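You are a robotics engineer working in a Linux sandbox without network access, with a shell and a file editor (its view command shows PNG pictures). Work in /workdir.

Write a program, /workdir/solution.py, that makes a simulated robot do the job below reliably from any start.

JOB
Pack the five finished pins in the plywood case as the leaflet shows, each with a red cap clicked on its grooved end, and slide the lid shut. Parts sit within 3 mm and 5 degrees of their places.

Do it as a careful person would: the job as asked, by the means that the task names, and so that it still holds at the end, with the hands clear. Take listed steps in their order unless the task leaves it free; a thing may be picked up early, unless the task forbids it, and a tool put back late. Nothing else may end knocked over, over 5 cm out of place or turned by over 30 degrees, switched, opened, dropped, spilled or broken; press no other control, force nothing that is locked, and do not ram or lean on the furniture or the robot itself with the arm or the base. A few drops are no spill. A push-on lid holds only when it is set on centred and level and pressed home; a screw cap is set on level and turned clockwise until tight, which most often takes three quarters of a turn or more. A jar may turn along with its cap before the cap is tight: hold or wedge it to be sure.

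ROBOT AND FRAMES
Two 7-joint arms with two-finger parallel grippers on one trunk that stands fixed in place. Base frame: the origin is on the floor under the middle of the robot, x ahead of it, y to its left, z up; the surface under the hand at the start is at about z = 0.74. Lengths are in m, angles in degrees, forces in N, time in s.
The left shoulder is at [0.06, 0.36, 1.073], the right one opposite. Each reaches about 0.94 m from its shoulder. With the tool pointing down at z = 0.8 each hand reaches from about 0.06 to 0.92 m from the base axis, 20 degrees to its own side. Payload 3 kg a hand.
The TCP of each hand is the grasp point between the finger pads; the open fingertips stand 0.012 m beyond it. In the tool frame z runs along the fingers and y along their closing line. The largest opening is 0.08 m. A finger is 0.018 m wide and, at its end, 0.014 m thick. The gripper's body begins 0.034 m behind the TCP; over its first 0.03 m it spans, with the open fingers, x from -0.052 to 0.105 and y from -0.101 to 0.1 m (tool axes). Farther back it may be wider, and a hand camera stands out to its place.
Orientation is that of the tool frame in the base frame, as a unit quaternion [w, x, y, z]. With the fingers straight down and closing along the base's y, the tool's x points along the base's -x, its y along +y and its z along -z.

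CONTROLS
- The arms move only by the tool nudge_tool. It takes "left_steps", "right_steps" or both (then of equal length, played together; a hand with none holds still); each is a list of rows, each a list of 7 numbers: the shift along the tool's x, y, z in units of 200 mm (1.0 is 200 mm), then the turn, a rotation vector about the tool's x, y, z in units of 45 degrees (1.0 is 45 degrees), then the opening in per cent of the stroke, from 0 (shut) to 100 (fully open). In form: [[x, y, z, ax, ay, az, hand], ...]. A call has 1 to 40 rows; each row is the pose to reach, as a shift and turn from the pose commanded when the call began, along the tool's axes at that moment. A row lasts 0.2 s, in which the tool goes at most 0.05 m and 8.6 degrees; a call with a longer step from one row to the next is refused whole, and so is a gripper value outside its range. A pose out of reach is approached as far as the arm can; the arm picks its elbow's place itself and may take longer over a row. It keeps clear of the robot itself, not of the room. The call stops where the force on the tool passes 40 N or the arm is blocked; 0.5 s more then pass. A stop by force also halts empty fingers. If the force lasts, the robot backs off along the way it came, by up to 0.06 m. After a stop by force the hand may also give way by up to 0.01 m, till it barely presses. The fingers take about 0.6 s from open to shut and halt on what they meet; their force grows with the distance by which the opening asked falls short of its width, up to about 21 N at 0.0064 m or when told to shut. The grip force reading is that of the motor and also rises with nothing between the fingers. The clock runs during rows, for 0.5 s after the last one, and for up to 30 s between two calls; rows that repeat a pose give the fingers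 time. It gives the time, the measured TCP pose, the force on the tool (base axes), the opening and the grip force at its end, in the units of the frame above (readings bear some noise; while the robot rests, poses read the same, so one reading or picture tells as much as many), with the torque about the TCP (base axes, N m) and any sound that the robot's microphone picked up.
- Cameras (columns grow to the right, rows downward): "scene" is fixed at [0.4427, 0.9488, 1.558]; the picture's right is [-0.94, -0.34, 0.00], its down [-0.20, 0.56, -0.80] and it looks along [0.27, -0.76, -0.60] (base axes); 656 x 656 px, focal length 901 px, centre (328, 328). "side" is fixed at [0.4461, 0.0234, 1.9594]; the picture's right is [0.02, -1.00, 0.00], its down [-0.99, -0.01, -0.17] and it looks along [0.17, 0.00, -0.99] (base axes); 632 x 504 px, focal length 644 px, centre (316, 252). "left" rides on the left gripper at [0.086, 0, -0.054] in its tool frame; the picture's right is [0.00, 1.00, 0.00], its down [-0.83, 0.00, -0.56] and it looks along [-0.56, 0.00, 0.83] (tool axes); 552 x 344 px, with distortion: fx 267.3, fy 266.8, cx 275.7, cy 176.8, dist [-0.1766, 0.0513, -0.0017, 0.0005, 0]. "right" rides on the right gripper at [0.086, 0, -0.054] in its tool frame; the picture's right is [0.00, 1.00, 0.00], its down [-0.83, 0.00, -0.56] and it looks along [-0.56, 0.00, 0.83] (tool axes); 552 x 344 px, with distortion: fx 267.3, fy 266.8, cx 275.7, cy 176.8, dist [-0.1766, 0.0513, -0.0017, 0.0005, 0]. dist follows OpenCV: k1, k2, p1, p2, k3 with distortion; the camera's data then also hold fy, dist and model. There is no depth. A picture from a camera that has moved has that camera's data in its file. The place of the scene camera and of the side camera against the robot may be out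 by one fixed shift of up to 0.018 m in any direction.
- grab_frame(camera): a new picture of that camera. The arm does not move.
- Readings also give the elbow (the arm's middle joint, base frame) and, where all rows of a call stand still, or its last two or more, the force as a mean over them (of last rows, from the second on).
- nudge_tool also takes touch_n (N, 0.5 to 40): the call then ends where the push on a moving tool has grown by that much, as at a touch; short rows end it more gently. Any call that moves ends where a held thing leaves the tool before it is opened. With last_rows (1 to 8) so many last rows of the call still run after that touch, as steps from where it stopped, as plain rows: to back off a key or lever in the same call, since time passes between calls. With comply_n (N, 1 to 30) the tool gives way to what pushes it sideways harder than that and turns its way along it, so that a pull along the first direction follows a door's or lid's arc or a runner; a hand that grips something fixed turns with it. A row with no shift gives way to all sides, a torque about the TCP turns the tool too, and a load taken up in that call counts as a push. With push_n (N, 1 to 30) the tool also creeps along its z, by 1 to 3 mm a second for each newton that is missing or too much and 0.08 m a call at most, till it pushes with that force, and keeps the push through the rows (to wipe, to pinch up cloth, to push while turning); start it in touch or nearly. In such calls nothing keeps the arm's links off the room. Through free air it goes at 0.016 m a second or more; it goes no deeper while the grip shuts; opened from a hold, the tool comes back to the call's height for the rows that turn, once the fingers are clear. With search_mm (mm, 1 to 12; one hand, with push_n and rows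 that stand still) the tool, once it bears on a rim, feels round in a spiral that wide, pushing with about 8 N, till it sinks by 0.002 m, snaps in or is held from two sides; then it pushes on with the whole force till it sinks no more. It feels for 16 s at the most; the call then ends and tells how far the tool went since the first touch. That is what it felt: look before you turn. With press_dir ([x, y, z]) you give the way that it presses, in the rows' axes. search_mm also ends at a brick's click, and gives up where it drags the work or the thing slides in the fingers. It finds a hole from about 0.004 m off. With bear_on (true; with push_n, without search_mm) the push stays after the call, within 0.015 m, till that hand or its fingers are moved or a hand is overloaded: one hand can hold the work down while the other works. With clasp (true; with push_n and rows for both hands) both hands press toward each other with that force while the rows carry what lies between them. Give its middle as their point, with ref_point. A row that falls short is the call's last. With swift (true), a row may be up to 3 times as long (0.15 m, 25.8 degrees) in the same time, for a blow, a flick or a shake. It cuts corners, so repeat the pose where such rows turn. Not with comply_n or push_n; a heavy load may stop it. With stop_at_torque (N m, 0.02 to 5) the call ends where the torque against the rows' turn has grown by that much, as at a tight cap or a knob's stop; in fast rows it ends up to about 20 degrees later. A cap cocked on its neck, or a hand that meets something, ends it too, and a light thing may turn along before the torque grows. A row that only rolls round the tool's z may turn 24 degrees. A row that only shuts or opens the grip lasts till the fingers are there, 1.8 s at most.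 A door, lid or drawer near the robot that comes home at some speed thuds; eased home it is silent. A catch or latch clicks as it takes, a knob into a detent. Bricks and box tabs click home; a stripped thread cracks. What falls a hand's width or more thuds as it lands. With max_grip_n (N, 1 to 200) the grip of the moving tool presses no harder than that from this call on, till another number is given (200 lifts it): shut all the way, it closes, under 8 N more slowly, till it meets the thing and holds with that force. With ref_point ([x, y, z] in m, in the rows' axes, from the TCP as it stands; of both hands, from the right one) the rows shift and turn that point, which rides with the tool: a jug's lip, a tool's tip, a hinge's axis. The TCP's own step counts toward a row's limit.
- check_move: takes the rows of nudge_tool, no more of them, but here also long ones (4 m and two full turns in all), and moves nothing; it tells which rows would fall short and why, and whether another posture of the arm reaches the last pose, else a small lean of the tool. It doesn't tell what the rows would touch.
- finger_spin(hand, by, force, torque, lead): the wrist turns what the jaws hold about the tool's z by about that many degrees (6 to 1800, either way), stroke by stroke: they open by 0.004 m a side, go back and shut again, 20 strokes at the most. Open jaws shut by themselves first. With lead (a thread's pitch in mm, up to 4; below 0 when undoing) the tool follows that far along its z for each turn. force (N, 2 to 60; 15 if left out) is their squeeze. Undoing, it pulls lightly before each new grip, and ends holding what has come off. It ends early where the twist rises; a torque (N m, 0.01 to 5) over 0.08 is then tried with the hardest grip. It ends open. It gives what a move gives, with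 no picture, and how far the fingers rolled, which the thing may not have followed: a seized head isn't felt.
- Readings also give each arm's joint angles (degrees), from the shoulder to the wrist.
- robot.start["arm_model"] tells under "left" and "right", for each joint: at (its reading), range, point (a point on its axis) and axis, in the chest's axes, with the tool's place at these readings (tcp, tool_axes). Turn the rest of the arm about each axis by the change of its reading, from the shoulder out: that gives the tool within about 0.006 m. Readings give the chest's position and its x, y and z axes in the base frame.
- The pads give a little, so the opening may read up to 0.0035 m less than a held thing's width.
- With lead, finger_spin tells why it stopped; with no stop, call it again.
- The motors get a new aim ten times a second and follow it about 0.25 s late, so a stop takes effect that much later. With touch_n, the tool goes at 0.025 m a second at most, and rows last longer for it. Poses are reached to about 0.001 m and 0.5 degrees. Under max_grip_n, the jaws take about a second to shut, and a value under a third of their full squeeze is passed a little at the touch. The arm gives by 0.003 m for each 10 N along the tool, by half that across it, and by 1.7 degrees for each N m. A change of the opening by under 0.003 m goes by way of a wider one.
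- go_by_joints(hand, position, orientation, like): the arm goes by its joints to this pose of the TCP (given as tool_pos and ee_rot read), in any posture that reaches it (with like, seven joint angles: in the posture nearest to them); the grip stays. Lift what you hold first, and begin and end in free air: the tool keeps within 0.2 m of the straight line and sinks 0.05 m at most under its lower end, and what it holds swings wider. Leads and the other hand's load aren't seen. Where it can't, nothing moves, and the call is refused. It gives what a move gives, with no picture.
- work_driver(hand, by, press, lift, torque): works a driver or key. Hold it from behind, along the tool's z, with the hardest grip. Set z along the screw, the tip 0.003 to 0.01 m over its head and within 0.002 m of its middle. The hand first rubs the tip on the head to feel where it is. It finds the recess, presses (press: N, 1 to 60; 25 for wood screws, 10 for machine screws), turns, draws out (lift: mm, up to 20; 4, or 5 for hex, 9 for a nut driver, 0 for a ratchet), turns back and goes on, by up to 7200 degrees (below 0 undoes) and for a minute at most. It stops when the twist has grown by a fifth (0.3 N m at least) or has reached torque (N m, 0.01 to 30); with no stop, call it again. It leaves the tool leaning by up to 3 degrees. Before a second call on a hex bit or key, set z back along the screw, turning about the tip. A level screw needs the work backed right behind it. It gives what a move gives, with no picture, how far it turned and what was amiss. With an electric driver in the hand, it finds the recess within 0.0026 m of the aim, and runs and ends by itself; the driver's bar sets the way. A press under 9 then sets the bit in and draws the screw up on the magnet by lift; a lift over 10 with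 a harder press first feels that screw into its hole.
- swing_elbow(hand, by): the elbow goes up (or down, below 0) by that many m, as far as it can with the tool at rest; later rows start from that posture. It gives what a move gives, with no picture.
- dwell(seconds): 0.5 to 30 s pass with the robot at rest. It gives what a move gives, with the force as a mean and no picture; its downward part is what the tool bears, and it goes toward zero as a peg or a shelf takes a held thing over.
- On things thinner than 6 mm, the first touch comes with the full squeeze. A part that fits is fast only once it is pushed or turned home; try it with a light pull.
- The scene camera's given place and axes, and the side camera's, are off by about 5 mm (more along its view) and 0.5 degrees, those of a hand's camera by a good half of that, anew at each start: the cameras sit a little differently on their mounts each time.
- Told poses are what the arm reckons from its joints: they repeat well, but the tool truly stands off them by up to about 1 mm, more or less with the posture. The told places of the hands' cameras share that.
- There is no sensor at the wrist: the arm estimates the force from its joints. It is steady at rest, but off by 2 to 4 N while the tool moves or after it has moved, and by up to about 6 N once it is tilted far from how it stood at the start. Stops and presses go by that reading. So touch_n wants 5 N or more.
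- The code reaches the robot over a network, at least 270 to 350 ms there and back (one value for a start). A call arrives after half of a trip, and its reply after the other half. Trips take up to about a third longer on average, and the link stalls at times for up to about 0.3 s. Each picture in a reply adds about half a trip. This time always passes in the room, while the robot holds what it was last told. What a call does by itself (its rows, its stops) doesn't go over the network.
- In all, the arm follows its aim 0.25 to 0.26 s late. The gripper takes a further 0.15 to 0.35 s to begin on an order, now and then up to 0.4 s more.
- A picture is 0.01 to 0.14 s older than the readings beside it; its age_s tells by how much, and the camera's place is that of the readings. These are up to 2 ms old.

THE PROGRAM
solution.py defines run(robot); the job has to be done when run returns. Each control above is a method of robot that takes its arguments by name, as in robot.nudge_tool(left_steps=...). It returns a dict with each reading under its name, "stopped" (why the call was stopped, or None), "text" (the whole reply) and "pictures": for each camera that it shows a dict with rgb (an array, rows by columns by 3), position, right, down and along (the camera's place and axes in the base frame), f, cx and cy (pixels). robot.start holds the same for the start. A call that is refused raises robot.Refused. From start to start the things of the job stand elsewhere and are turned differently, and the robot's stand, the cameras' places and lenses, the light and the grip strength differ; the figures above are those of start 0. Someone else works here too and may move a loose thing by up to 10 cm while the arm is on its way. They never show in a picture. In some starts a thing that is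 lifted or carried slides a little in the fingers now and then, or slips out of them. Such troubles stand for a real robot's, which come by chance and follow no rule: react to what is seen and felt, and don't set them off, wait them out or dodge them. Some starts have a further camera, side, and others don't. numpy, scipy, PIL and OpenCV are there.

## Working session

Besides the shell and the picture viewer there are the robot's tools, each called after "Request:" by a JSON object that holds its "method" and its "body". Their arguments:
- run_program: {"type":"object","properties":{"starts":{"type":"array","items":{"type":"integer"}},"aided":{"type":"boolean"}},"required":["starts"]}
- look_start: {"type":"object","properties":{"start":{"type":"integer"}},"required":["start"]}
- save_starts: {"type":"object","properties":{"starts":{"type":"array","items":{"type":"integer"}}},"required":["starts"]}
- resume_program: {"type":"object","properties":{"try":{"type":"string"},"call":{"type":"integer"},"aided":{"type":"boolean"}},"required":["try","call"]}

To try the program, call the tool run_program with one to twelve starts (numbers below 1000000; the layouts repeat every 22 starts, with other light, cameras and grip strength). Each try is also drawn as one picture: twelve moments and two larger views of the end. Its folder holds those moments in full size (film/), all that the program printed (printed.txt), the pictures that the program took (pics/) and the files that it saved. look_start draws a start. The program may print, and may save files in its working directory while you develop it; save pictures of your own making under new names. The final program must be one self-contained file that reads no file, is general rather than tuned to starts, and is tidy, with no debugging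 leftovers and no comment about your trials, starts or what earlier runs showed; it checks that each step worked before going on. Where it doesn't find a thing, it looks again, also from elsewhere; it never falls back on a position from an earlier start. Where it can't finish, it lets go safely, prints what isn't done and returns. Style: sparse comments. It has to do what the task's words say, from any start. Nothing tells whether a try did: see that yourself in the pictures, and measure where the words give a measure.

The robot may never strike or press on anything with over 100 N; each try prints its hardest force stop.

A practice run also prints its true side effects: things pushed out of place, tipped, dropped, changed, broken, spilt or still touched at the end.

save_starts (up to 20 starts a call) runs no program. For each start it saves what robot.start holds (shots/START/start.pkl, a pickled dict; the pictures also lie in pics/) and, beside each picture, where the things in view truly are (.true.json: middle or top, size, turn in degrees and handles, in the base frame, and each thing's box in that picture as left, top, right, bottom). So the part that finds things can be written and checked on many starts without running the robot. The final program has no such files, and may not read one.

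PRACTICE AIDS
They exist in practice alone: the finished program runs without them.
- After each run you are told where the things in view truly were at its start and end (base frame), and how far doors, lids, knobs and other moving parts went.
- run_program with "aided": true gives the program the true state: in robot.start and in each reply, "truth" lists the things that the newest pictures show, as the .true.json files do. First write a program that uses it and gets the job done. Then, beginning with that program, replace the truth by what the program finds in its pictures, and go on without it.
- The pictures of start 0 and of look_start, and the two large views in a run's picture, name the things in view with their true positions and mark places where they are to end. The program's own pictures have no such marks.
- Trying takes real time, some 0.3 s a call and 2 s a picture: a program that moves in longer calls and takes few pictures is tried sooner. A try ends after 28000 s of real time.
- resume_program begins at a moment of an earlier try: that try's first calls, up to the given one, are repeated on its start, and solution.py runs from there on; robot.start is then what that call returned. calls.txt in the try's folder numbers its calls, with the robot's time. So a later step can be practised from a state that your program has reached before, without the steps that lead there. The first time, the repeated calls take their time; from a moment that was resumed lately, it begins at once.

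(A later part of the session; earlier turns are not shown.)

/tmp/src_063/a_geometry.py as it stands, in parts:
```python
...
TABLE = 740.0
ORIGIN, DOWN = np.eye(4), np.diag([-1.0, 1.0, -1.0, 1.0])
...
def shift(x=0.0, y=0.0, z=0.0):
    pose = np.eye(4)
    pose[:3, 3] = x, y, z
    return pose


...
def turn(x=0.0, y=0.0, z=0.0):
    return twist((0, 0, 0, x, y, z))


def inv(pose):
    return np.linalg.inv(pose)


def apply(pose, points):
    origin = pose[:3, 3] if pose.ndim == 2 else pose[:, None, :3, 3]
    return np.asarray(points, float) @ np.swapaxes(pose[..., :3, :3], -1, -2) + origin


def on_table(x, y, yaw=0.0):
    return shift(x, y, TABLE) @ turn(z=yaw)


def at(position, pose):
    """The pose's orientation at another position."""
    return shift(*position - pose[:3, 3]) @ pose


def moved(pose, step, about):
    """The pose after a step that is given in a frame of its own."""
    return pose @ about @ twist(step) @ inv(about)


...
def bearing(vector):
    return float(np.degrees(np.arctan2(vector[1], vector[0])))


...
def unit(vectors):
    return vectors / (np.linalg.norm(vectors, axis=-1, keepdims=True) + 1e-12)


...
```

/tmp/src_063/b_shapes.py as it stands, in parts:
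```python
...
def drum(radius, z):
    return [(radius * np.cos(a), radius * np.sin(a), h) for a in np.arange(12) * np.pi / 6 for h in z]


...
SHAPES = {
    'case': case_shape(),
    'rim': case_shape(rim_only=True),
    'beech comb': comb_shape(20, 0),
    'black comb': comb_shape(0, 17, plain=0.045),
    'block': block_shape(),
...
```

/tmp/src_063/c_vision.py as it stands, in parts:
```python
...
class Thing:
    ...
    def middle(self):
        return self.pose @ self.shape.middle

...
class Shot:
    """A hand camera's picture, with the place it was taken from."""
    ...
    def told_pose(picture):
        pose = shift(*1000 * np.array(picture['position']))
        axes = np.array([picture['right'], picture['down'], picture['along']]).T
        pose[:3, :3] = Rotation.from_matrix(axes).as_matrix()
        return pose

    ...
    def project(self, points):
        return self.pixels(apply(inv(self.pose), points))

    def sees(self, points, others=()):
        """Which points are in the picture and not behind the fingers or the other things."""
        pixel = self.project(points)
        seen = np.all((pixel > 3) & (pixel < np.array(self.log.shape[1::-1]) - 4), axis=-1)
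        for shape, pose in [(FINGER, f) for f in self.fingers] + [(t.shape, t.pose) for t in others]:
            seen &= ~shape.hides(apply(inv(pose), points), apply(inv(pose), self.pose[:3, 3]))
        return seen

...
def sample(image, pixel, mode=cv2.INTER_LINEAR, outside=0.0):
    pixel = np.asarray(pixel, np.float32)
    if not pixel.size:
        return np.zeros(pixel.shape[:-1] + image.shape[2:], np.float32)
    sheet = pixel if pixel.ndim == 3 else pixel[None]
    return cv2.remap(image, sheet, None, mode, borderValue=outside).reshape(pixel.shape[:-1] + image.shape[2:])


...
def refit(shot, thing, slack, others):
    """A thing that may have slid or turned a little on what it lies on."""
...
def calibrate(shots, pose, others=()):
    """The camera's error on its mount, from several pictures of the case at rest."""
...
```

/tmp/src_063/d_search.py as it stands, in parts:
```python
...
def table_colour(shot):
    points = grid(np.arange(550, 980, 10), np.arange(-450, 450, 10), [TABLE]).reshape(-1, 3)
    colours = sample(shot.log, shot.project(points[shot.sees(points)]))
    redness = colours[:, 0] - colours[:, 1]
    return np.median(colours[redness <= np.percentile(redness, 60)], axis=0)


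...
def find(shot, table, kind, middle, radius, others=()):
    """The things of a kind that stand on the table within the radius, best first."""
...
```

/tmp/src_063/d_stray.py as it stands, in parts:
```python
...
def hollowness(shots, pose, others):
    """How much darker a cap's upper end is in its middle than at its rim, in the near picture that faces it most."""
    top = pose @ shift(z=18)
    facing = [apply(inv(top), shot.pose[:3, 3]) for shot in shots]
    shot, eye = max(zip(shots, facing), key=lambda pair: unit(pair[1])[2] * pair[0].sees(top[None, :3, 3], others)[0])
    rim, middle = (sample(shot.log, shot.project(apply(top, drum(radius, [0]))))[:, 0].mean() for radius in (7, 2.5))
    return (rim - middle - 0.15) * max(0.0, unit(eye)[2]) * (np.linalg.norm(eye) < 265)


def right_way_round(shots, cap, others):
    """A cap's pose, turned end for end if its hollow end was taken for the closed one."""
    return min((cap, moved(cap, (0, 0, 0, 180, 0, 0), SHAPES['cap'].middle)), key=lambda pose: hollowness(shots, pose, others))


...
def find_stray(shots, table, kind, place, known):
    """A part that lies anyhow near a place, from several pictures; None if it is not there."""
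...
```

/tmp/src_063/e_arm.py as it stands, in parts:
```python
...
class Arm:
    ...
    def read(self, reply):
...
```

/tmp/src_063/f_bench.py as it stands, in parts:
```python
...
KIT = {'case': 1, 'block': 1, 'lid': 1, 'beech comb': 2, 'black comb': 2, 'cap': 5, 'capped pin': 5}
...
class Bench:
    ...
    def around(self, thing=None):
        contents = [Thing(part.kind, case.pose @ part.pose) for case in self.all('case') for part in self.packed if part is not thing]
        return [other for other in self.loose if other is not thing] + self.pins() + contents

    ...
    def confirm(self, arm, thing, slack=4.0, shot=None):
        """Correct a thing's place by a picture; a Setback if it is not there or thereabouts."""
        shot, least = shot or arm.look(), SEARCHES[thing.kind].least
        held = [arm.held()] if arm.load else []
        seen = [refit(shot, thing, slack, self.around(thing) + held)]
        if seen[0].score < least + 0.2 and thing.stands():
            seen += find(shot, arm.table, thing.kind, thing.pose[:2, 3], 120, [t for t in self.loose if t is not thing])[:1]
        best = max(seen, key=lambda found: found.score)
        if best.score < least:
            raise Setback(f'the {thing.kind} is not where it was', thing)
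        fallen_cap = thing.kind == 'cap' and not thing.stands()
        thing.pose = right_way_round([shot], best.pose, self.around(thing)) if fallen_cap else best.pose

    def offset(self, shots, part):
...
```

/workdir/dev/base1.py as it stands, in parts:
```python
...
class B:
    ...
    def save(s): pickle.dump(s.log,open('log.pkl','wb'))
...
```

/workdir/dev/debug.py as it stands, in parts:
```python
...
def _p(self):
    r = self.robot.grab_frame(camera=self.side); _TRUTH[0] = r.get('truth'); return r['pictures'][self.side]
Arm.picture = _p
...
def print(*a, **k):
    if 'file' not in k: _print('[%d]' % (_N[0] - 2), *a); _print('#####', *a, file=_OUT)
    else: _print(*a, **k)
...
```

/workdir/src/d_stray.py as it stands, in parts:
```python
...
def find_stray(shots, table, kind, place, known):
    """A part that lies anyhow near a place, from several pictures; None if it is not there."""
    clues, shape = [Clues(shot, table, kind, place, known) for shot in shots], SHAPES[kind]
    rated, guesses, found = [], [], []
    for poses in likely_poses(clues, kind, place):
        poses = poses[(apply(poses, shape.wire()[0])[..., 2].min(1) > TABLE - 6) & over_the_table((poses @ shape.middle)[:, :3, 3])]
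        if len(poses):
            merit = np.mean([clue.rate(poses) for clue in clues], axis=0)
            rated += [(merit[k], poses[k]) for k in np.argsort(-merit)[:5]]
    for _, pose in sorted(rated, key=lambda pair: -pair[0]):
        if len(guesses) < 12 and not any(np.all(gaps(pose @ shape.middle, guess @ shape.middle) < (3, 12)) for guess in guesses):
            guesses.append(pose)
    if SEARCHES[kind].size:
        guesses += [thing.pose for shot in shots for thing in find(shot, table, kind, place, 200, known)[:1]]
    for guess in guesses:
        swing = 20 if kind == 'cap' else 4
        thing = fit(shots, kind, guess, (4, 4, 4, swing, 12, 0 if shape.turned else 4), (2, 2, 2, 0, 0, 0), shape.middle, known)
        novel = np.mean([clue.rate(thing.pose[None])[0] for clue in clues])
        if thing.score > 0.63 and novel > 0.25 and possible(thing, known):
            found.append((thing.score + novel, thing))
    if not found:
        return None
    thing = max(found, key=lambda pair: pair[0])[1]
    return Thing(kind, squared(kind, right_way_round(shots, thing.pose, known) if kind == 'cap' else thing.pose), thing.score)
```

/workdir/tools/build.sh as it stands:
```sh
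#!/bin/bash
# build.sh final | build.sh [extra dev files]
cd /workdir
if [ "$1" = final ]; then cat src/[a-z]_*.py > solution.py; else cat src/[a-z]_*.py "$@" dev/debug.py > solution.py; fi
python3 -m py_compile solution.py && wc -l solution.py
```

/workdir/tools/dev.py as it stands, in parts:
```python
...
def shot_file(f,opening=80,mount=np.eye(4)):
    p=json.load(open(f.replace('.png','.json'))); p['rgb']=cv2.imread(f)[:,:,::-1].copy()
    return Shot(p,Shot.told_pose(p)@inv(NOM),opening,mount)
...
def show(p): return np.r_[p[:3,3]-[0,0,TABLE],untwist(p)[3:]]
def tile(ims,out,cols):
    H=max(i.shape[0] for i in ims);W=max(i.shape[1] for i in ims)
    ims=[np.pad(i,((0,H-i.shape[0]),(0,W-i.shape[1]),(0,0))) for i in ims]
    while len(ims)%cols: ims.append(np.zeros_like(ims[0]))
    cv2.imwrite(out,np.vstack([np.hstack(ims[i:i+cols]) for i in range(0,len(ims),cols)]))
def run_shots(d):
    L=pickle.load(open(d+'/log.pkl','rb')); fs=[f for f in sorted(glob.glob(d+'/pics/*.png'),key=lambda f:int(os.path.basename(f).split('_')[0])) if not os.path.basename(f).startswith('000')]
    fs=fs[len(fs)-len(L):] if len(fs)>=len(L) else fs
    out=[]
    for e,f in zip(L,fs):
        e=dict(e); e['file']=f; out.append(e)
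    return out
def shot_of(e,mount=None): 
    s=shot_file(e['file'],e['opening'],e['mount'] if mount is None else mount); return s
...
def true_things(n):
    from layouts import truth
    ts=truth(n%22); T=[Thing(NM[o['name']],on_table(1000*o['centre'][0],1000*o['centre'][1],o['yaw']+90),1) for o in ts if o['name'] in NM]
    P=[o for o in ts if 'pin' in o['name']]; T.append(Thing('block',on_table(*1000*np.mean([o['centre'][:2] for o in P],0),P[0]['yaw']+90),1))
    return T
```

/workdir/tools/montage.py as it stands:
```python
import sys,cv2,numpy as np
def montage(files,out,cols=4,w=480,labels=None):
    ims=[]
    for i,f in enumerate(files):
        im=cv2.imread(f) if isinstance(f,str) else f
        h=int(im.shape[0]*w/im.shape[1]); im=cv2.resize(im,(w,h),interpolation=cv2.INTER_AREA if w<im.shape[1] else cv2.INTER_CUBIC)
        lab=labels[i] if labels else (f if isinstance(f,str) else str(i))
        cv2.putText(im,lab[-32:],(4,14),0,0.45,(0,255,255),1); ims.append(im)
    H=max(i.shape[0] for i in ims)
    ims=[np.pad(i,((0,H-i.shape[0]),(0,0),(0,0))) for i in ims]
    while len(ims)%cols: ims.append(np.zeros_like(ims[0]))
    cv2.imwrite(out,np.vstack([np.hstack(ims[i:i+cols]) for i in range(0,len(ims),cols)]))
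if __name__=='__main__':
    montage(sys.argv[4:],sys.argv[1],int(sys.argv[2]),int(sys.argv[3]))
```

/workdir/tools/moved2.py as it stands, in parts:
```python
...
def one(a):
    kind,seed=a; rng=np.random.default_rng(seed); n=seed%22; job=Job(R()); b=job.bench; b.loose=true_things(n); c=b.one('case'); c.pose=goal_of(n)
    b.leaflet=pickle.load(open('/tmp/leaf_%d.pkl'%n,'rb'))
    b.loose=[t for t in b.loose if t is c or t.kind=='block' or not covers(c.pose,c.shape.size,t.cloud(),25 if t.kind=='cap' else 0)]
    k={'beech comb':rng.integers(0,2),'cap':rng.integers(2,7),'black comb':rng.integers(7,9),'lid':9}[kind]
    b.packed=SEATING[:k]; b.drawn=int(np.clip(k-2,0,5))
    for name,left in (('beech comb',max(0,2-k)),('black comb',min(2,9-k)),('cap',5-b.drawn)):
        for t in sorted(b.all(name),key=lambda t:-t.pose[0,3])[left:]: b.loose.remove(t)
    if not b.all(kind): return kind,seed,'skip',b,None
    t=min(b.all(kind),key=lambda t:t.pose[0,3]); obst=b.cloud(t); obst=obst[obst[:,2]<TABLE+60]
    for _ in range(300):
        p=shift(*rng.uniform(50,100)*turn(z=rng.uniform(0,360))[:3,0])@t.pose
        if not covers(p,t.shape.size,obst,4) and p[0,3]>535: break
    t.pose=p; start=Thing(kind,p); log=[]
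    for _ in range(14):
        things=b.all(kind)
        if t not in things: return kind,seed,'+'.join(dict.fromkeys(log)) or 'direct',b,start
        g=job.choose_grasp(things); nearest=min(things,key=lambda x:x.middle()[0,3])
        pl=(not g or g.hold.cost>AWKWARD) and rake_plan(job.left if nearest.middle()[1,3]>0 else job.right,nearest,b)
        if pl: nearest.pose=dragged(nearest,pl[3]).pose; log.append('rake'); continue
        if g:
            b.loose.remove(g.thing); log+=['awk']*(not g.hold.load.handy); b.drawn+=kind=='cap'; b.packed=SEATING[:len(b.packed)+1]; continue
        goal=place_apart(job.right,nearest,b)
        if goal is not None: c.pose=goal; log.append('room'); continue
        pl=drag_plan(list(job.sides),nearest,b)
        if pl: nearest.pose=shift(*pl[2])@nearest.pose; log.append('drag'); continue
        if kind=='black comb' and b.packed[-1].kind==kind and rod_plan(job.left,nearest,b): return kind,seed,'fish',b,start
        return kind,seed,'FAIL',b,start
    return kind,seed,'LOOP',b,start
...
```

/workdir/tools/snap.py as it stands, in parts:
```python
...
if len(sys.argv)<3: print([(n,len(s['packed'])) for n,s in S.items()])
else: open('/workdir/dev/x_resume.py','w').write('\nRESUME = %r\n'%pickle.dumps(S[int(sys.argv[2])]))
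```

```bash
cd /workdir; cat > tools/capway.py <<'EOF'
import sys,json,glob,importlib.util
sys.path.insert(0,'/workdir')
exec(''.join(open(f).read() for f in sorted(glob.glob('/workdir/src/[a-z]_*.py'))))
from PIL import Image
np.set_printoptions(precision=2,suppress=True,linewidth=200)
CAM=None
def load(run,n,opening,mount=ORIGIN,side='left'):
    global CAM
    f=f'/workdir/runs/{run}/pics/{n:03d}_{side}'; p=json.load(open(f+'.json')); p['rgb']=np.array(Image.open(f+'.png').convert('RGB'))
    j0=json.load(open(f'/workdir/runs/{run}/pics/000_{side}.json')); c=Shot.told_pose(j0)
    cam=inv(at(c[:3,3],DOWN))@c; cam[:3,3]=(86,0,-54)
    return Shot(p,Shot.told_pose(p)@inv(cam),opening,mount)
def setup(run):
    ns=sorted(int(f.split('/')[-1][:3]) for f in glob.glob(f'/workdir/runs/{run}/pics/*_left.png'))[1:]
    shots=[load(run,n,80) for n in ns[:3]]; table=table_colour(shots[0])
    seen=find(shots[0],table,'case',(760,0),300)[0]
    return calibrate(shots,seen.pose)[0],table,ns
if __name__=='__main__':
    run='065_start334'; mount,table,ns=setup(run)
    tiles=[]
    for group,last in (((151,153,155),158),((178,180,182),185)):
        shots=[load(run,n,80,mount) for n in group]
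        known=[Thing('cap',on_table(x,y,0)) for x,y in ((557,293),(605,282),(613,95))]
        known=[refit(shots[0],t,4,[]) for t in known]
        t=find_stray(shots,table,'cap',(585,210,TABLE+30),known)
        flip=moved(t.pose,(0,0,0,180,0,0),SHAPES['cap'].middle)
        print(group,t.middle()[:3,3]-[0,0,TABLE],t.pose[:3,2],t.score,hollowness(shots,t.pose,known),hollowness(shots,flip,known))
        s=load(run,last,38,mount); r=refit(s,t,6,known); flip=moved(r.pose,(0,0,0,180,0,0),SHAPES['cap'].middle)
        print(last,r.middle()[:3,3]-[0,0,TABLE],r.pose[:3,2],r.score,hollowness([s],r.pose,known),hollowness([s],flip,known))
        for sh,pose in [(x,t.pose) for x in shots]+[(s,r.pose)]:
            c=sh.project(apply(pose,[(0,0,9)]))[0].round().astype(int); K=8
            im=cv2.resize(np.ascontiguousarray(sh.lens['rgb'][c[1]-28:c[1]+28,c[0]-28:c[0]+28]),None,fx=K,fy=K,interpolation=cv2.INTER_NEAREST)
            for z,col in ((0,(0,255,0)),(18,(0,128,255))):
                for rad in (7,2.5):
                    for q in sh.project(apply(pose,drum(rad,[z]))): cv2.circle(im,tuple(((q-c+28.5)*K).astype(int)),1,col,-1)
            tiles.append(im)
    Image.fromarray(np.vstack([np.hstack(tiles[:4]),np.hstack(tiles[4:])])).save('/workdir/view/a.png')
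EOF
timeout 100 ./py tools/capway.py
```

```text
(151, 153, 155) [592.44 213.06   9.09] [-0.73  0.68 -0.02] 0.9716003497681074 -0.045379639591429134 -0.02566175678177624
158 [592.14 213.18   9.09] [-0.75  0.66 -0.02] 0.989981570704395 0.05202477166602825 -0.0
(178, 180, 182) [588.94 210.76   9.03] [-0.    1.   -0.04] 0.9436472394171334 -0.05429973140543329 -0.0
185 [588.49 210.84   9.03] [-0.01  1.   -0.04] 0.9864872396931735 -0.004460958650409158 -0.0
```

View /workdir/view/a.png

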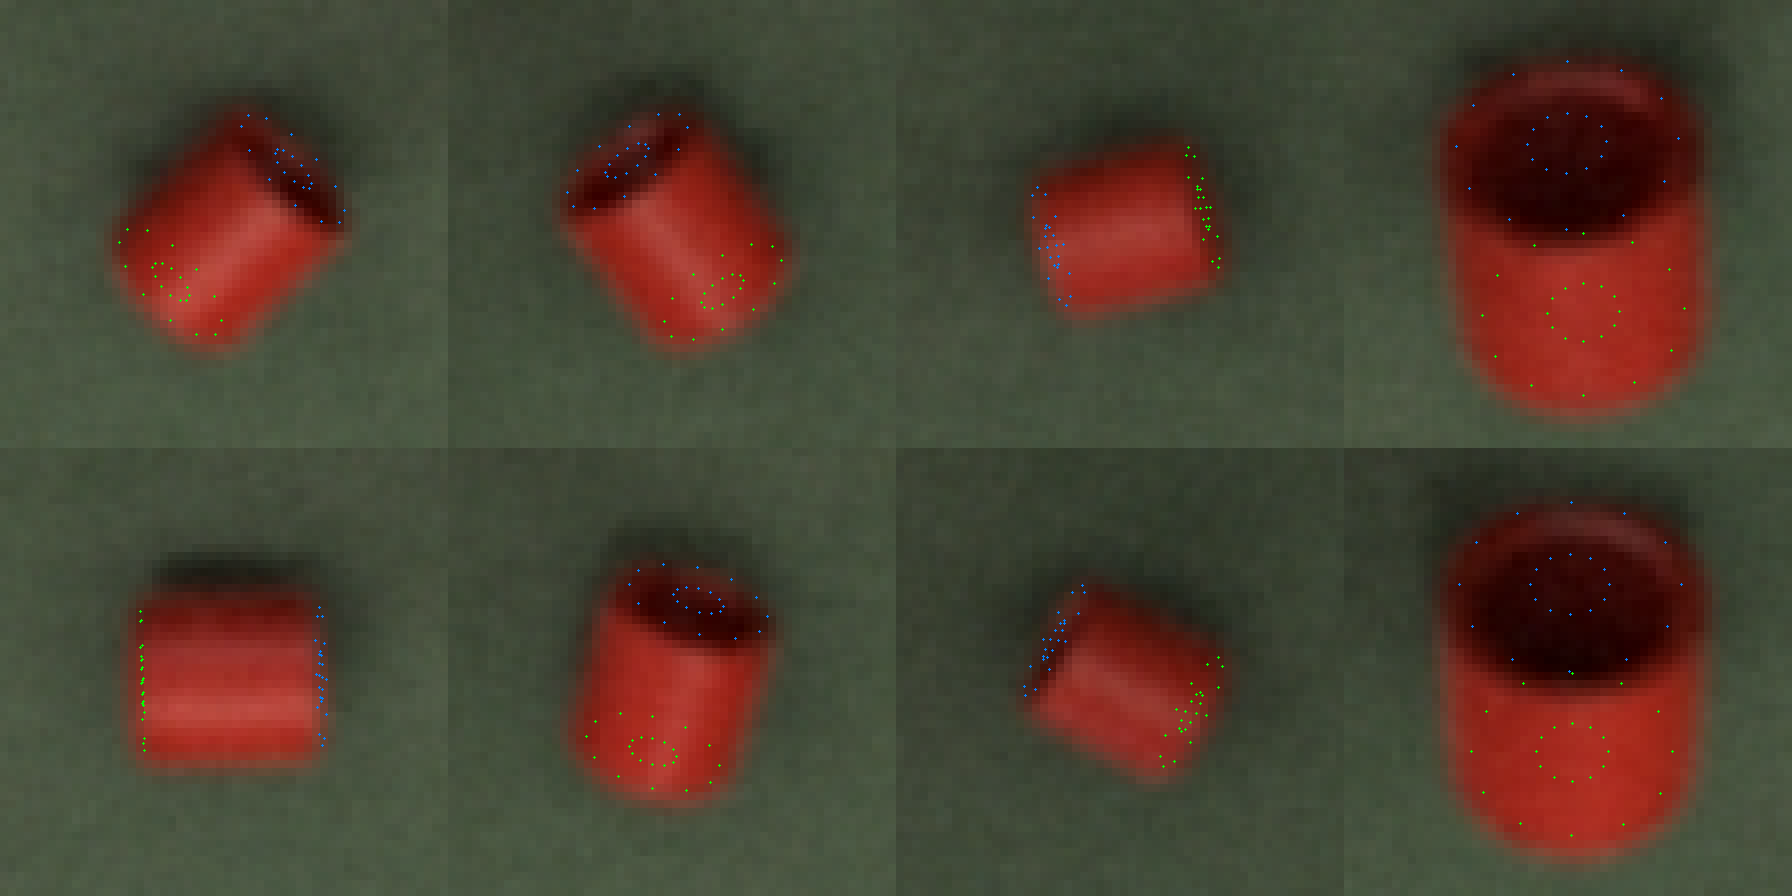

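```bash
cd /workdir; cat tools/see.py | head -40; grep -l hollow tools/*.py; grep -n "def drum" -A4 src/b_shapes.py; grep -n "def cap_profile" -A3 src/b_shapes.py; ls -d runs/*/log.pkl | wc -l; nproc
```

```text
from dev import *
ims=[]; k=int(os.environ.get('K',2))
for a in sys.argv[1:]:
    if not a.isdigit(): E={e['n']:e for e in run_shots('/workdir/runs/'+a)}; name=a; continue
    n=int(a); e=E[min(E,key=lambda m:abs(m-n))]; s=shot_of(e)
    im=draw(s,[] if os.environ.get('RAW') else [Thing(*f) for f in e['fits']],k); cv2.putText(im,name+' '+str(e['n']),(5,20),0,0.6,(0,255,255),2); ims.append(im)
tile(ims,'/workdir/view/a.png',int(os.environ.get('C',2)))
tools/capway.py
tools/hollow.py
68:def drum(radius, z):
69-    return [(radius * np.cos(a), radius * np.sin(a), h) for a in np.arange(12) * np.pi / 6 for h in z]
70-
71-
72-FLOOR, LEDGE, RIM = 6.0, 46.2, 58.0
119:def cap_profile(z):
120-    return [(0, z), (8.5, z), (8.5, z + 16.5), (7.0, z + 18), (0, z + 18)]
121-
122-
172
2
```

```bash
cd /workdir; cat tools/hollow.py | head -40; cat tools/dev.py | head -50; cat > tools/capset.py <<'EOF'
from dev import *
import random,time
t0=time.time(); rng=random.Random(0); out=[]
for run in sorted(glob.glob('/workdir/runs/0[3-6]*_start*')):
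    if not os.path.exists(run+'/log.pkl'): continue
    try: E=run_shots(run)
    except Exception as x: continue
    st=[];
    for e in E:
        if not ('grasp' in e['where'] or 'hunt' in e['where'] or 'look_round' in e['where']): continue
        for kind,pose,score in e['fits']:
            if kind!='cap' or score<0.75: continue
            stands=pose[2,2]>0.995 and abs(pose[2,3]-TABLE)<0.1
            if stands:
                if 'grasp' in e['where']: st.append((e,pose))
            else: out.append((run[-12:],e,pose,'lie'))
    out+=[(run[-12:],e,pose,'stand') for e,pose in rng.sample(st,min(3,len(st)))]
print(Counter(o[3] for o in out),time.time()-t0)
pickle.dump(out,open('/tmp/capset.pkl','wb'))
EOF
cd tools; timeout 100 ../py capset.py
```

```text
from dev import *
run=sys.argv[1]; E=run_shots('/workdir/runs/'+run); ims=[]
import inspect
for i,e in enumerate(E):
    if 'stray' in e and e['stray'][0]=='cap' and e['fits'] and e['fits'][-1][0]=='cap':
        shots=[shot_file(x['file'],x['opening'],x['mount']) for x in E[i-2:i+1]]
        if shots[0].tool[2,3]>TABLE+200: continue
        P=e['fits'][-1][1]
        if abs(P[2,2])>0.5: continue
        F=moved(P,(0,0,0,180,0,0),SHAPES['cap'].middle)
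        print(e['n'],'chosen %.2f flipped %.2f'%(hollowness(shots,P,[]),hollowness(shots,F,[])))
        for s in shots:
            c=s.project(apply(P,(0,0,9))).astype(int); im=s.lens['rgb'][max(0,c[1]-30):c[1]+30,max(0,c[0]-30):c[0]+30,::-1]
            im=cv2.resize((255*(im/255.)**0.7).astype(np.uint8),None,fx=4,fy=4,interpolation=cv2.INTER_CUBIC)
            for q in s.project(apply(P@shift(z=18),drum(7,[0]))): cv2.circle(im,tuple(((q-c+30.5)*4).astype(int).tolist()),1,(255,255,0),-1)
            cv2.putText(im,str(e['n']),(3,15),0,.5,(0,255,255),1); ims.append(im)
tile(ims,'/workdir/view/a.png',6)
import sys,json,glob,pickle,os,time
sys.path.insert(0,'/workdir/tools')
_src=''.join(open(f).read() for f in sorted(glob.glob('/workdir/src/[a-z]_*.py')))
exec(compile(_src,'solution','exec'))
from montage import montage
np.set_printoptions(precision=2,suppress=True,linewidth=200)
NOM=np.eye(4); NOM[:3,3]=[86,0,-54]
def _nom():
    s=pickle.load(open('/workdir/shots/0/start.pkl','rb')); p=s['pictures']['right']
    tool=tpose(s,'right'); return inv(tool)@Shot(p,tool,80,np.eye(4)).told
def tpose(r,h):
    q=r[h+'_ee_rot']; T=shift(*1000*np.array(r[h+'_tool_pos'])); T[:3,:3]=Rotation.from_quat([*q[1:],q[0]]).as_matrix(); return T
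NOM=_nom()
def shot_file(f,opening=80,mount=np.eye(4)):
    p=json.load(open(f.replace('.png','.json'))); p['rgb']=cv2.imread(f)[:,:,::-1].copy()
    return Shot(p,Shot.told_pose(p)@inv(NOM),opening,mount)
def shot_log(e,mount=np.eye(4)):
    t,h,x=e; return Shot(x['pictures'][h],tpose(x['reading'],h),1000*x['reading'][h+'_width'],mount)
def draw(shot,things,k=3,box=None,gamma=0.7,others=()):
    im=cv2.resize((255*(shot.lens['rgb'][:,:,::-1]/255.)**gamma).astype(np.uint8),None,fx=k,fy=k,interpolation=cv2.INTER_CUBIC)
    allp=[]
    for t in things:
        _,px,n,_,_=shot.outline(SHAPES[t.kind],t.pose,others); allp.append(px)
        for q in px: cv2.circle(im,tuple(int(z) for z in ((q+0.5)*k-0.5).round()),1 if k>2 else 0,(255,255,0),-1)
        if len(px) and box is None: cv2.putText(im,'%s %.2f'%(t.kind[:5],t.score),tuple(int(z) for z in px.min(0)*k),0,0.45,(0,255,255),1)
    if box=='auto':
        a=np.concatenate(allp); box=[*np.maximum(a.min(0)-10,0).astype(int),*(a.max(0)+10).astype(int)]
    return im if box is None else im[box[1]*k:box[3]*k,box[0]*k:box[2]*k]
def show(p): return np.r_[p[:3,3]-[0,0,TABLE],untwist(p)[3:]]
def tile(ims,out,cols):
    H=max(i.shape[0] for i in ims);W=max(i.shape[1] for i in ims)
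    ims=[np.pad(i,((0,H-i.shape[0]),(0,W-i.shape[1]),(0,0))) for i in ims]
    while len(ims)%cols: ims.append(np.zeros_like(ims[0]))
    cv2.imwrite(out,np.vstack([np.hstack(ims[i:i+cols]) for i in range(0,len(ims),cols)]))
def run_shots(d):
    L=pickle.load(open(d+'/log.pkl','rb')); fs=[f for f in sorted(glob.glob(d+'/pics/*.png'),key=lambda f:int(os.path.basename(f).split('_')[0])) if not os.path.basename(f).startswith('000')]
    fs=fs[len(fs)-len(L):] if len(fs)>=len(L) else fs
    out=[]
    for e,f in zip(L,fs):
        e=dict(e); e['file']=f; out.append(e)
    return out
def shot_of(e,mount=None): 
    s=shot_file(e['file'],e['opening'],e['mount'] if mount is None else mount); return s
NM={'plywood case':'case','sliding plywood lid':'lid','beech comb':'beech comb','black comb':'black comb','red end cap':'cap'}
def true_things(n):
    from layouts import truth
    ts=truth(n%22); T=[Thing(NM[o['name']],on_table(1000*o['centre'][0],1000*o['centre'][1],o['yaw']+90),1) for o in ts if o['name'] in NM]
    P=[o for o in ts if 'pin' in o['name']]; T.append(Thing('block',on_table(*1000*np.mean([o['centre'][:2] for o in P],0),P[0]['yaw']+90),1))
    return T
Counter({'stand': 304, 'lie': 145}) 0.3092775344848633
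```

```bash
cd /workdir/tools; cat > capset2.py <<'EOF'
from dev import *
import capway
S=pickle.load(open('/tmp/capset.pkl','rb'))
items=[(r,shot_of(e),p,k) for r,e,p,k in S]
run='065_start334'; mount,table,ns=capway.setup(run)
ld=lambda n,o:shot_file(f'/workdir/runs/{run}/pics/{n:03d}_left.png',o,mount)
for n,xyz,ax in [(n,(592.4,213.1,9),(-.73,.68,0)) for n in (151,153,155,158)]+[(n,(588.7,210.8,9),(0,1,0)) for n in (178,180,182,185)]:
    items.append(('334',ld(n,80),shift(xyz[0],xyz[1],TABLE+9)@turn(z=bearing(ax))@turn(y=90)@shift(z=-9),'lie'))
for n in ns:
    s=ld(n,38)
    if n>=275 and s.tool[2,3]<TABLE+90 and s.tool[1,3]>150:
        f=find(s,table,'cap',s.tool[:2,3],25,[])
        if f: items.append(('334up',s,refit(s,f[0],6,[]).pose,'up'))
        else: print('not found',n)
def meas(s,pose):
    old=None; new=[]
    for z in (16.4,17.2,18):
        rim,mid=(sample(s.log,s.project(apply(pose,drum(r,[z]))))[:,0] for r in (7,2.5))
        new.append((np.median(rim)-mid.mean(),rim.mean()-mid.mean()))
    return new[-1][1],max(n[0] for n in new),max(n[1] for n in new)
rows=[]
for r,s,p,k in items:
    for pose in (p,moved(p,(0,0,0,180,0,0),SHAPES['cap'].middle)):
        eye=apply(inv(pose@shift(z=18)),s.pose[:3,3])
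        if unit(eye)[2]>0.2 and np.linalg.norm(eye)<265 and s.sees(apply(pose,[(0,0,18)]),[])[0]: rows.append((k,r,s,pose,unit(eye)[2],meas(s,pose)))
for k in ('stand','up'):
    M=np.array([x[5] for x in rows if x[0]==k]); print(k,len(M),'min',M.min(0),'med',np.median(M,0),'q99',np.quantile(M,.99,axis=0),'max',M.max(0))
L=sorted([x for x in rows if x[0]=='lie'],key=lambda x:x[5][1]); print(len(L)); ims=[]
L+=sorted([x for x in rows if x[0]=='stand'],key=lambda x:x[5][1])[-6:]
for k,r,s,pose,f,m in L:
    c=s.project(apply(pose,(0,0,9))).round().astype(int); R=int(267*17/np.linalg.norm(s.pose[:3,3]-pose[:3,3]))
    im=np.pad(s.lens['rgb'],((60,60),(60,60),(0,0)))[c[1]+60-R:c[1]+60+R,c[0]+60-R:c[0]+60+R,::-1]
    if not im.size: continue
    im=cv2.resize((255*(im/255.)**0.7).astype(np.uint8),(128,128),interpolation=cv2.INTER_CUBIC)
    cv2.putText(im,'%.2f %.2f %.2f'%m,(1,12),0,.42,(0,255,255),1); cv2.putText(im,'%s f%.1f'%(r[-3:],f),(1,124),0,.42,(255,255,255),1); ims.append(im)
tile(ims,'/workdir/view/a.png',14)
EOF
timeout 200 ../py capset2.py
```

```text
stand 303 min [-0.17 -0.12 -0.13] med [-0.09 -0.02 -0.05] q99 [-0.01  0.05  0.06] max [0.02 0.1  0.09]
up 9 min [0.49 0.93 0.88] med [0.58 0.99 0.97] q99 [0.67 1.04 1.  ] max [0.67 1.05 1.  ]
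61
```

View /workdir/view/a.png

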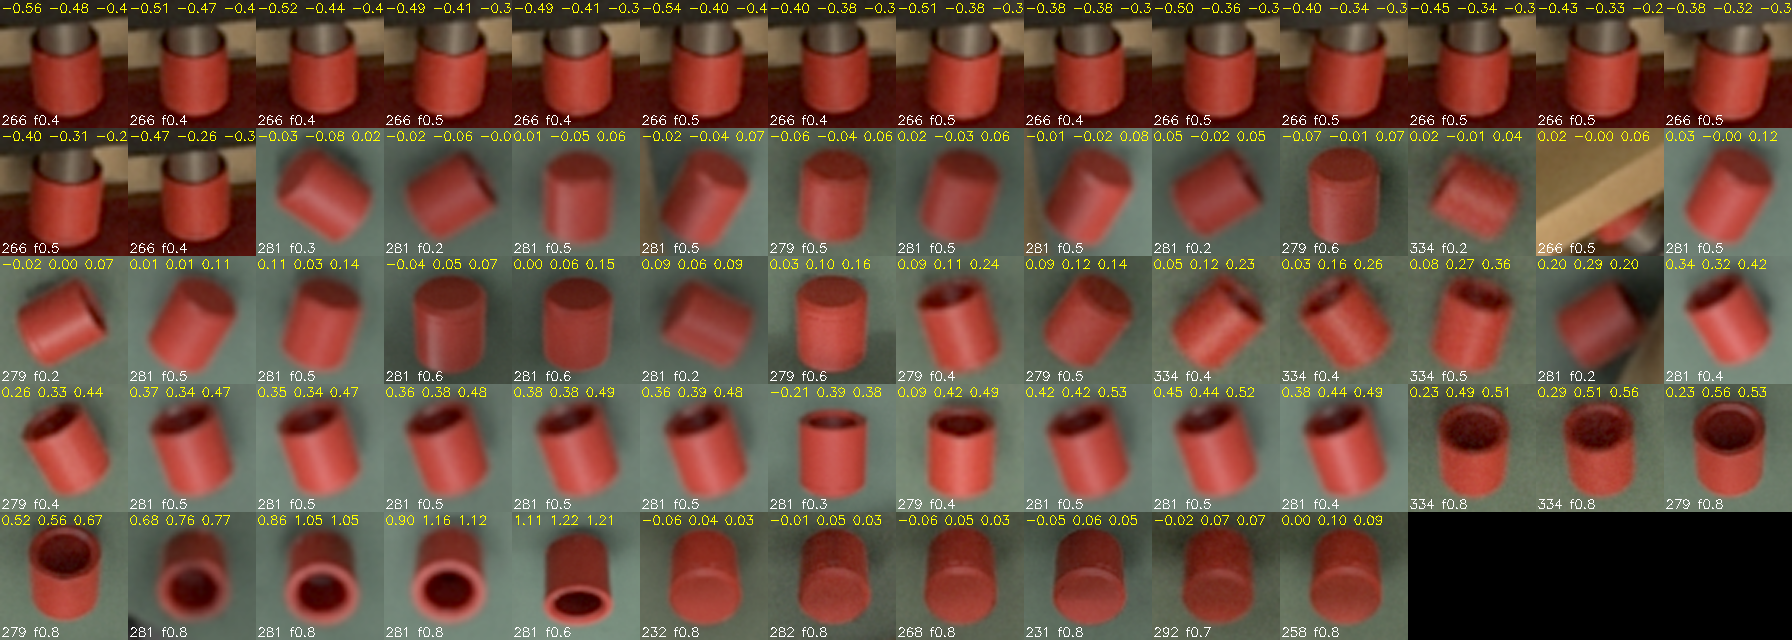

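```bash
cd /workdir; ./py - <<'EOF'
import sys; sys.path.insert(0,'tools')
s=open('src/d_stray.py').read()
a=s.index("    facing = [apply(inv(top)"); b=s.index("\n\ndef right_way_round")
s=s[:a]+'''    eyes = [apply(inv(top), shot.pose[:3, 3]) for shot in shots]
    facing = [max(0.0, unit(eye)[2]) * (np.linalg.norm(eye) < 265) * shot.sees(top[None, :3, 3], others)[0]
              for shot, eye in zip(shots, eyes)]
    shot, depths = shots[np.argmax(facing)], (-1.6, -0.8, 0)
    rim, middle = (sample(shot.log, shot.project(apply(top, drum(radius, depths))))[:, 0].reshape(-1, 3) for radius in (7, 2.5))
    return ((np.median(rim, 0) - middle.mean(0)).max() - 0.2) * max(facing)
'''+s[b:]
open('src/d_stray.py','w').write(s)
s=open('src/f_bench.py').read()
s=s.replace("""        fallen_cap = thing.kind == 'cap' and not thing.stands()
        thing.pose = right_way_round([shot], best.pose, self.around(thing)) if fallen_cap else best.pose
""","""        thing.pose = right_way_round([shot], best.pose, self.around(thing)) if thing.kind == 'cap' else best.pose
""")
open('src/f_bench.py','w').write(s)
EOF
diff -r /tmp/src_063 src; timeout 60 ./py tools/capway.py; cat dev/x_stop.py; cd tools; cat > mkresume.py <<'EOF'
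from dev import *
import capway
run='065_start334'; mount,table,ns=capway.setup(run)
R=sorted(glob.glob(f'/workdir/runs/{run}/pics/*_right.png'))[1:4]; shots=[shot_file(f) for f in R]; rt=table_colour(shots[0])
rm=calibrate(shots,find(shots[0],rt,'case',(760,0),300)[0].pose)[0]
allp=sorted(int(os.path.basename(f)[:3]) for f in glob.glob(f'/workdir/runs/{run}/pics/*.png') if not os.path.basename(f).startswith('000'))
G=[int(l.split()[0]) for l in open(f'/workdir/runs/{run}/calls.txt') if 'grab_frame' in l]
call=G[allp.index(273)]; print(len(G),len(allp),'call',call)
s=shot_file(f'/workdir/runs/{run}/pics/275_left.png',38,mount); cap=find(s,table,'cap',s.tool[:2,3],25,[])[0]; print(show(cap.pose))
T=[t for t in true_things(334) if t.kind in('lid','black comb','block')]+[Thing('case',on_table(681,-57,6)),cap,Thing('cap',on_table(613,95,0))]
st=dict(loose=[(t.kind,t.pose,1.) for t in T],packed=[0,1,2,3,4],drawn=3,capped=False,home=on_table(780,-31,4),leaflet=pickle.load(open('/tmp/leaf_%d.pkl'%(334%22),'rb')).astype(np.float32),
        leads={k:[] for k in KIT},arms=[(mount,table,19.4,None),(rm,rt,32.,None)],n=call)
open('/workdir/dev/x_resume.py','w').write('\nRESUME = %r\nSTOP_AT = 6\n'%pickle.dumps(st))
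# false flips on ordinary standing caps
S=pickle.load(open('/tmp/capset.pkl','rb')); print('flipped',sum(right_way_round([shot_of(e)],p,[])[2,2]<0 for r,e,p,k in S if k=='stand'),'; upturned ->',right_way_round([s],cap.pose,[])[2,2])
EOF
timeout 100 ../py mkresume.py; cd ..; tools/build.sh dev/x_resume.py dev/x_stop.py
```

```text
diff -r /tmp/src_063/d_stray.py src/d_stray.py
130,133c130,135
<     facing = [apply(inv(top), shot.pose[:3, 3]) for shot in shots]
<     shot, eye = max(zip(shots, facing), key=lambda pair: unit(pair[1])[2] * pair[0].sees(top[None, :3, 3], others)[0])
<     rim, middle = (sample(shot.log, shot.project(apply(top, drum(radius, [0]))))[:, 0].mean() for radius in (7, 2.5))
<     return (rim - middle - 0.15) * max(0.0, unit(eye)[2]) * (np.linalg.norm(eye) < 265)
---
>     eyes = [apply(inv(top), shot.pose[:3, 3]) for shot in shots]
>     facing = [max(0.0, unit(eye)[2]) * (np.linalg.norm(eye) < 265) * shot.sees(top[None, :3, 3], others)[0]
>               for shot, eye in zip(shots, eyes)]
>     shot, depths = shots[np.argmax(facing)], (-1.6, -0.8, 0)
>     rim, middle = (sample(shot.log, shot.project(apply(top, drum(radius, depths))))[:, 0].reshape(-1, 3) for radius in (7, 2.5))
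>     return ((np.median(rim, 0) - middle.mean(0)).max() - 0.2) * max(facing)
diff -r /tmp/src_063/f_bench.py src/f_bench.py
79,80c79
<         fallen_cap = thing.kind == 'cap' and not thing.stands()
<         thing.pose = right_way_round([shot], best.pose, self.around(thing)) if fallen_cap else best.pose
---
>         thing.pose = right_way_round([shot], best.pose, self.around(thing)) if thing.kind == 'cap' else best.pose
(151, 153, 155) [592.44 213.06   9.09] [ 0.73 -0.68  0.02] 0.9716003497681074 -0.03138990932412503 -0.013791505964290504
158 [593.28 212.17   9.09] [ 0.75 -0.67  0.02] 0.9900915304240571 -0.0 0.26514162667610974
(178, 180, 182) [588.94 210.76   9.03] [ 0.   -1.    0.04] 0.9436472394171334 -0.0 0.030342842326191218
185 [588.52 209.39   9.03] [ 0.02 -1.    0.04] 0.9870624691237625 -0.0 0.26827101209556226

_pn = Job.pack_next
def _stop(self):
    if len(self.bench.packed) >= STOP_AT: raise Impasse('test over')
    _pn(self)
Job.pack_next = _stop
69 69 call 231
[587.68 205.64   0.    -0.     0.     0.  ]
flipped 0 ; upturned -> -1.0
2176 solution.py
```

View /workdir/view/b.png

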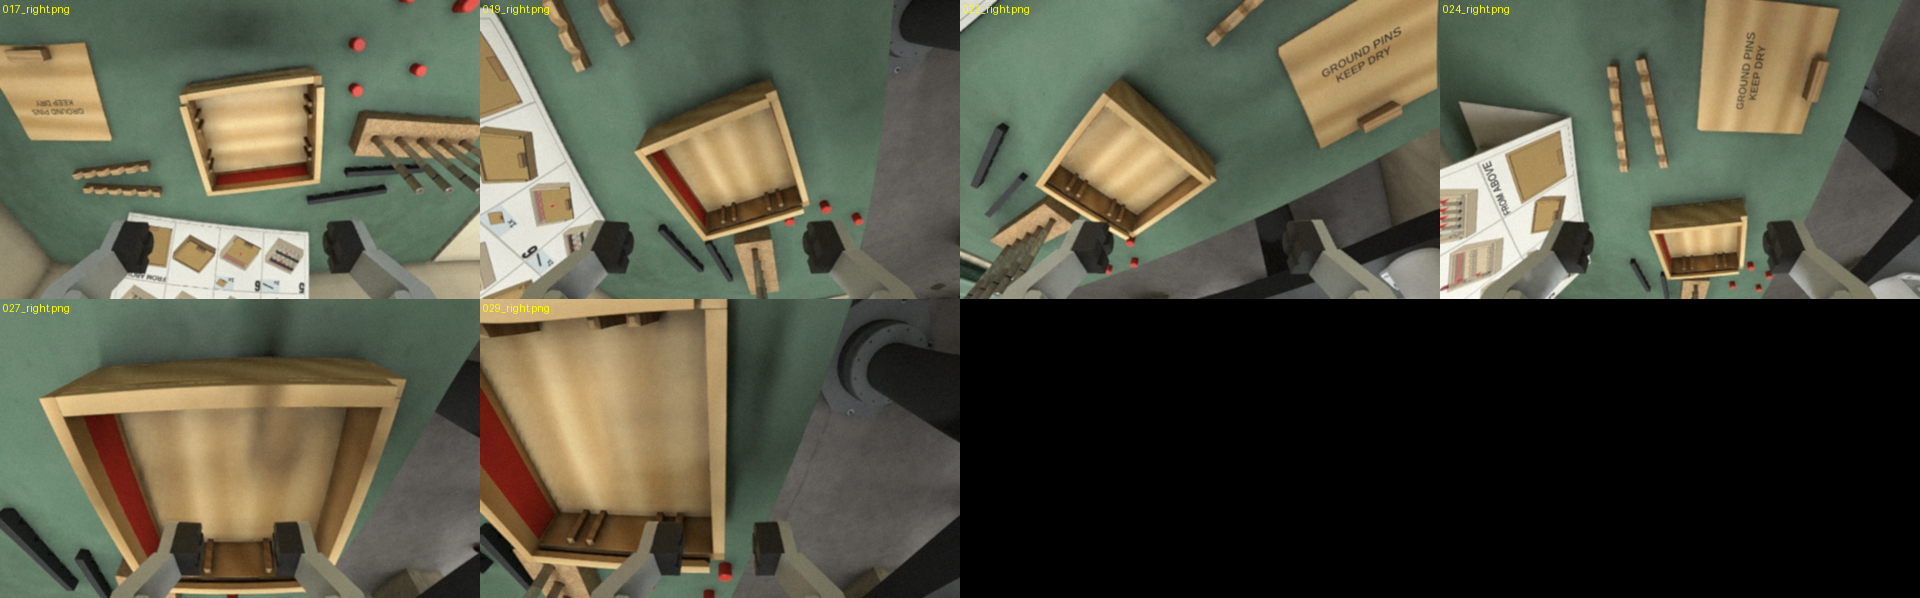

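```bash
cd /workdir; sed -i 's/^STOP_AT = 6/STOP_AT = 7/' dev/x_resume.py; tools/build.sh dev/x_resume.py dev/x_stop.py
```

```text
2176 solution.py
```

Request:
{"method": "resume_program", "body": {"try": "065_start334", "call": 231}}

```text
start 334: the program ran to its end; ended at 918 s after 155 calls; force stops 1, the hardest at 40 N; side effects: end cap on the floor; picture: runs/066_start334/film.png
truly, at the start (base frame, m): plywood case middle [0.78, -0.031, 0.769], turned -86.0 degrees; beech comb middle [0.798, -0.233, 0.75], turned -91.0 degrees; black comb middle [0.839, 0.193, 0.748], turned -93.0 degrees; beech comb middle [0.898, -0.234, 0.75], turned -61.0 degrees; black comb middle [0.895, 0.17, 0.748], turned -73.0 degrees; finished steel pin middle [0.77, 0.309, 0.823], turned -110.0 degrees; finished steel pin middle [0.755, 0.266, 0.823], turned -110.0 degrees; finished steel pin middle [0.739, 0.224, 0.823], turned -110.0 degrees; finished steel pin middle [0.724, 0.182, 0.823], turned -110.0 degrees; finished steel pin middle [0.708, 0.14, 0.823], turned -110.0 degrees; sliding plywood lid middle [0.626, -0.323, 0.752], turned -89.0 degrees; red end cap middle [0.557, 0.293, 0.749], turned -71.0 degrees; red end cap middle [0.576, 0.201, 0.749], turned -93.0 degrees; red end cap middle [0.605, 0.282, 0.749], turned -57.0 degrees; red end cap middle [0.633, 0.223, 0.749], turned -91.0 degrees; red end cap middle [0.613, 0.095, 0.749], turned -56.0 degrees
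truly, at the end (base frame, m): plywood case middle [0.681, -0.056, 0.769], turned -84.0 degrees; beech comb middle [0.719, -0.051, 0.756], turned -84.0 degrees; black comb middle [0.839, 0.193, 0.748], turned -93.0 degrees; beech comb middle [0.644, -0.06, 0.756], turned -84.0 degrees; black comb middle [0.895, 0.17, 0.748], turned -73.0 degrees; finished steel pin middle [0.674, 0.008, 0.766], turned -84.0 degrees; finished steel pin middle [0.687, -0.119, 0.766], turned -84.0 degrees; finished steel pin middle [0.677, -0.024, 0.766], turned -84.0 degrees; finished steel pin middle [0.724, 0.182, 0.823], turned -110.0 degrees; finished steel pin middle [0.708, 0.14, 0.823], turned -110.0 degrees; sliding plywood lid middle [0.626, -0.323, 0.752], turned -89.0 degrees; red end cap middle [0.746, -0.016, 0.766], turned -84.0 degrees; red end cap middle [0.275, -0.002, 0.008], turned -137.0 degrees; red end cap middle [0.755, -0.112, 0.766], turned -84.0 degrees; red end cap middle [0.742, 0.016, 0.766], turned -84.0 degrees; red end cap middle [0.613, 0.095, 0.749], turned -56.0 degrees
[236] Setback: the left arm did not get there (stopped in row 8 (left hand): the force on the tool passed its limit at 40 N (the readings are from after the stop); the commanded pose is now the measured one).
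[283] Setback: the cap left the fingers.
[387] Not done, as a cap is nowhere to be seen. Still to go in: 2 x capped pin, 2 x black comb, 1 x lid.
```

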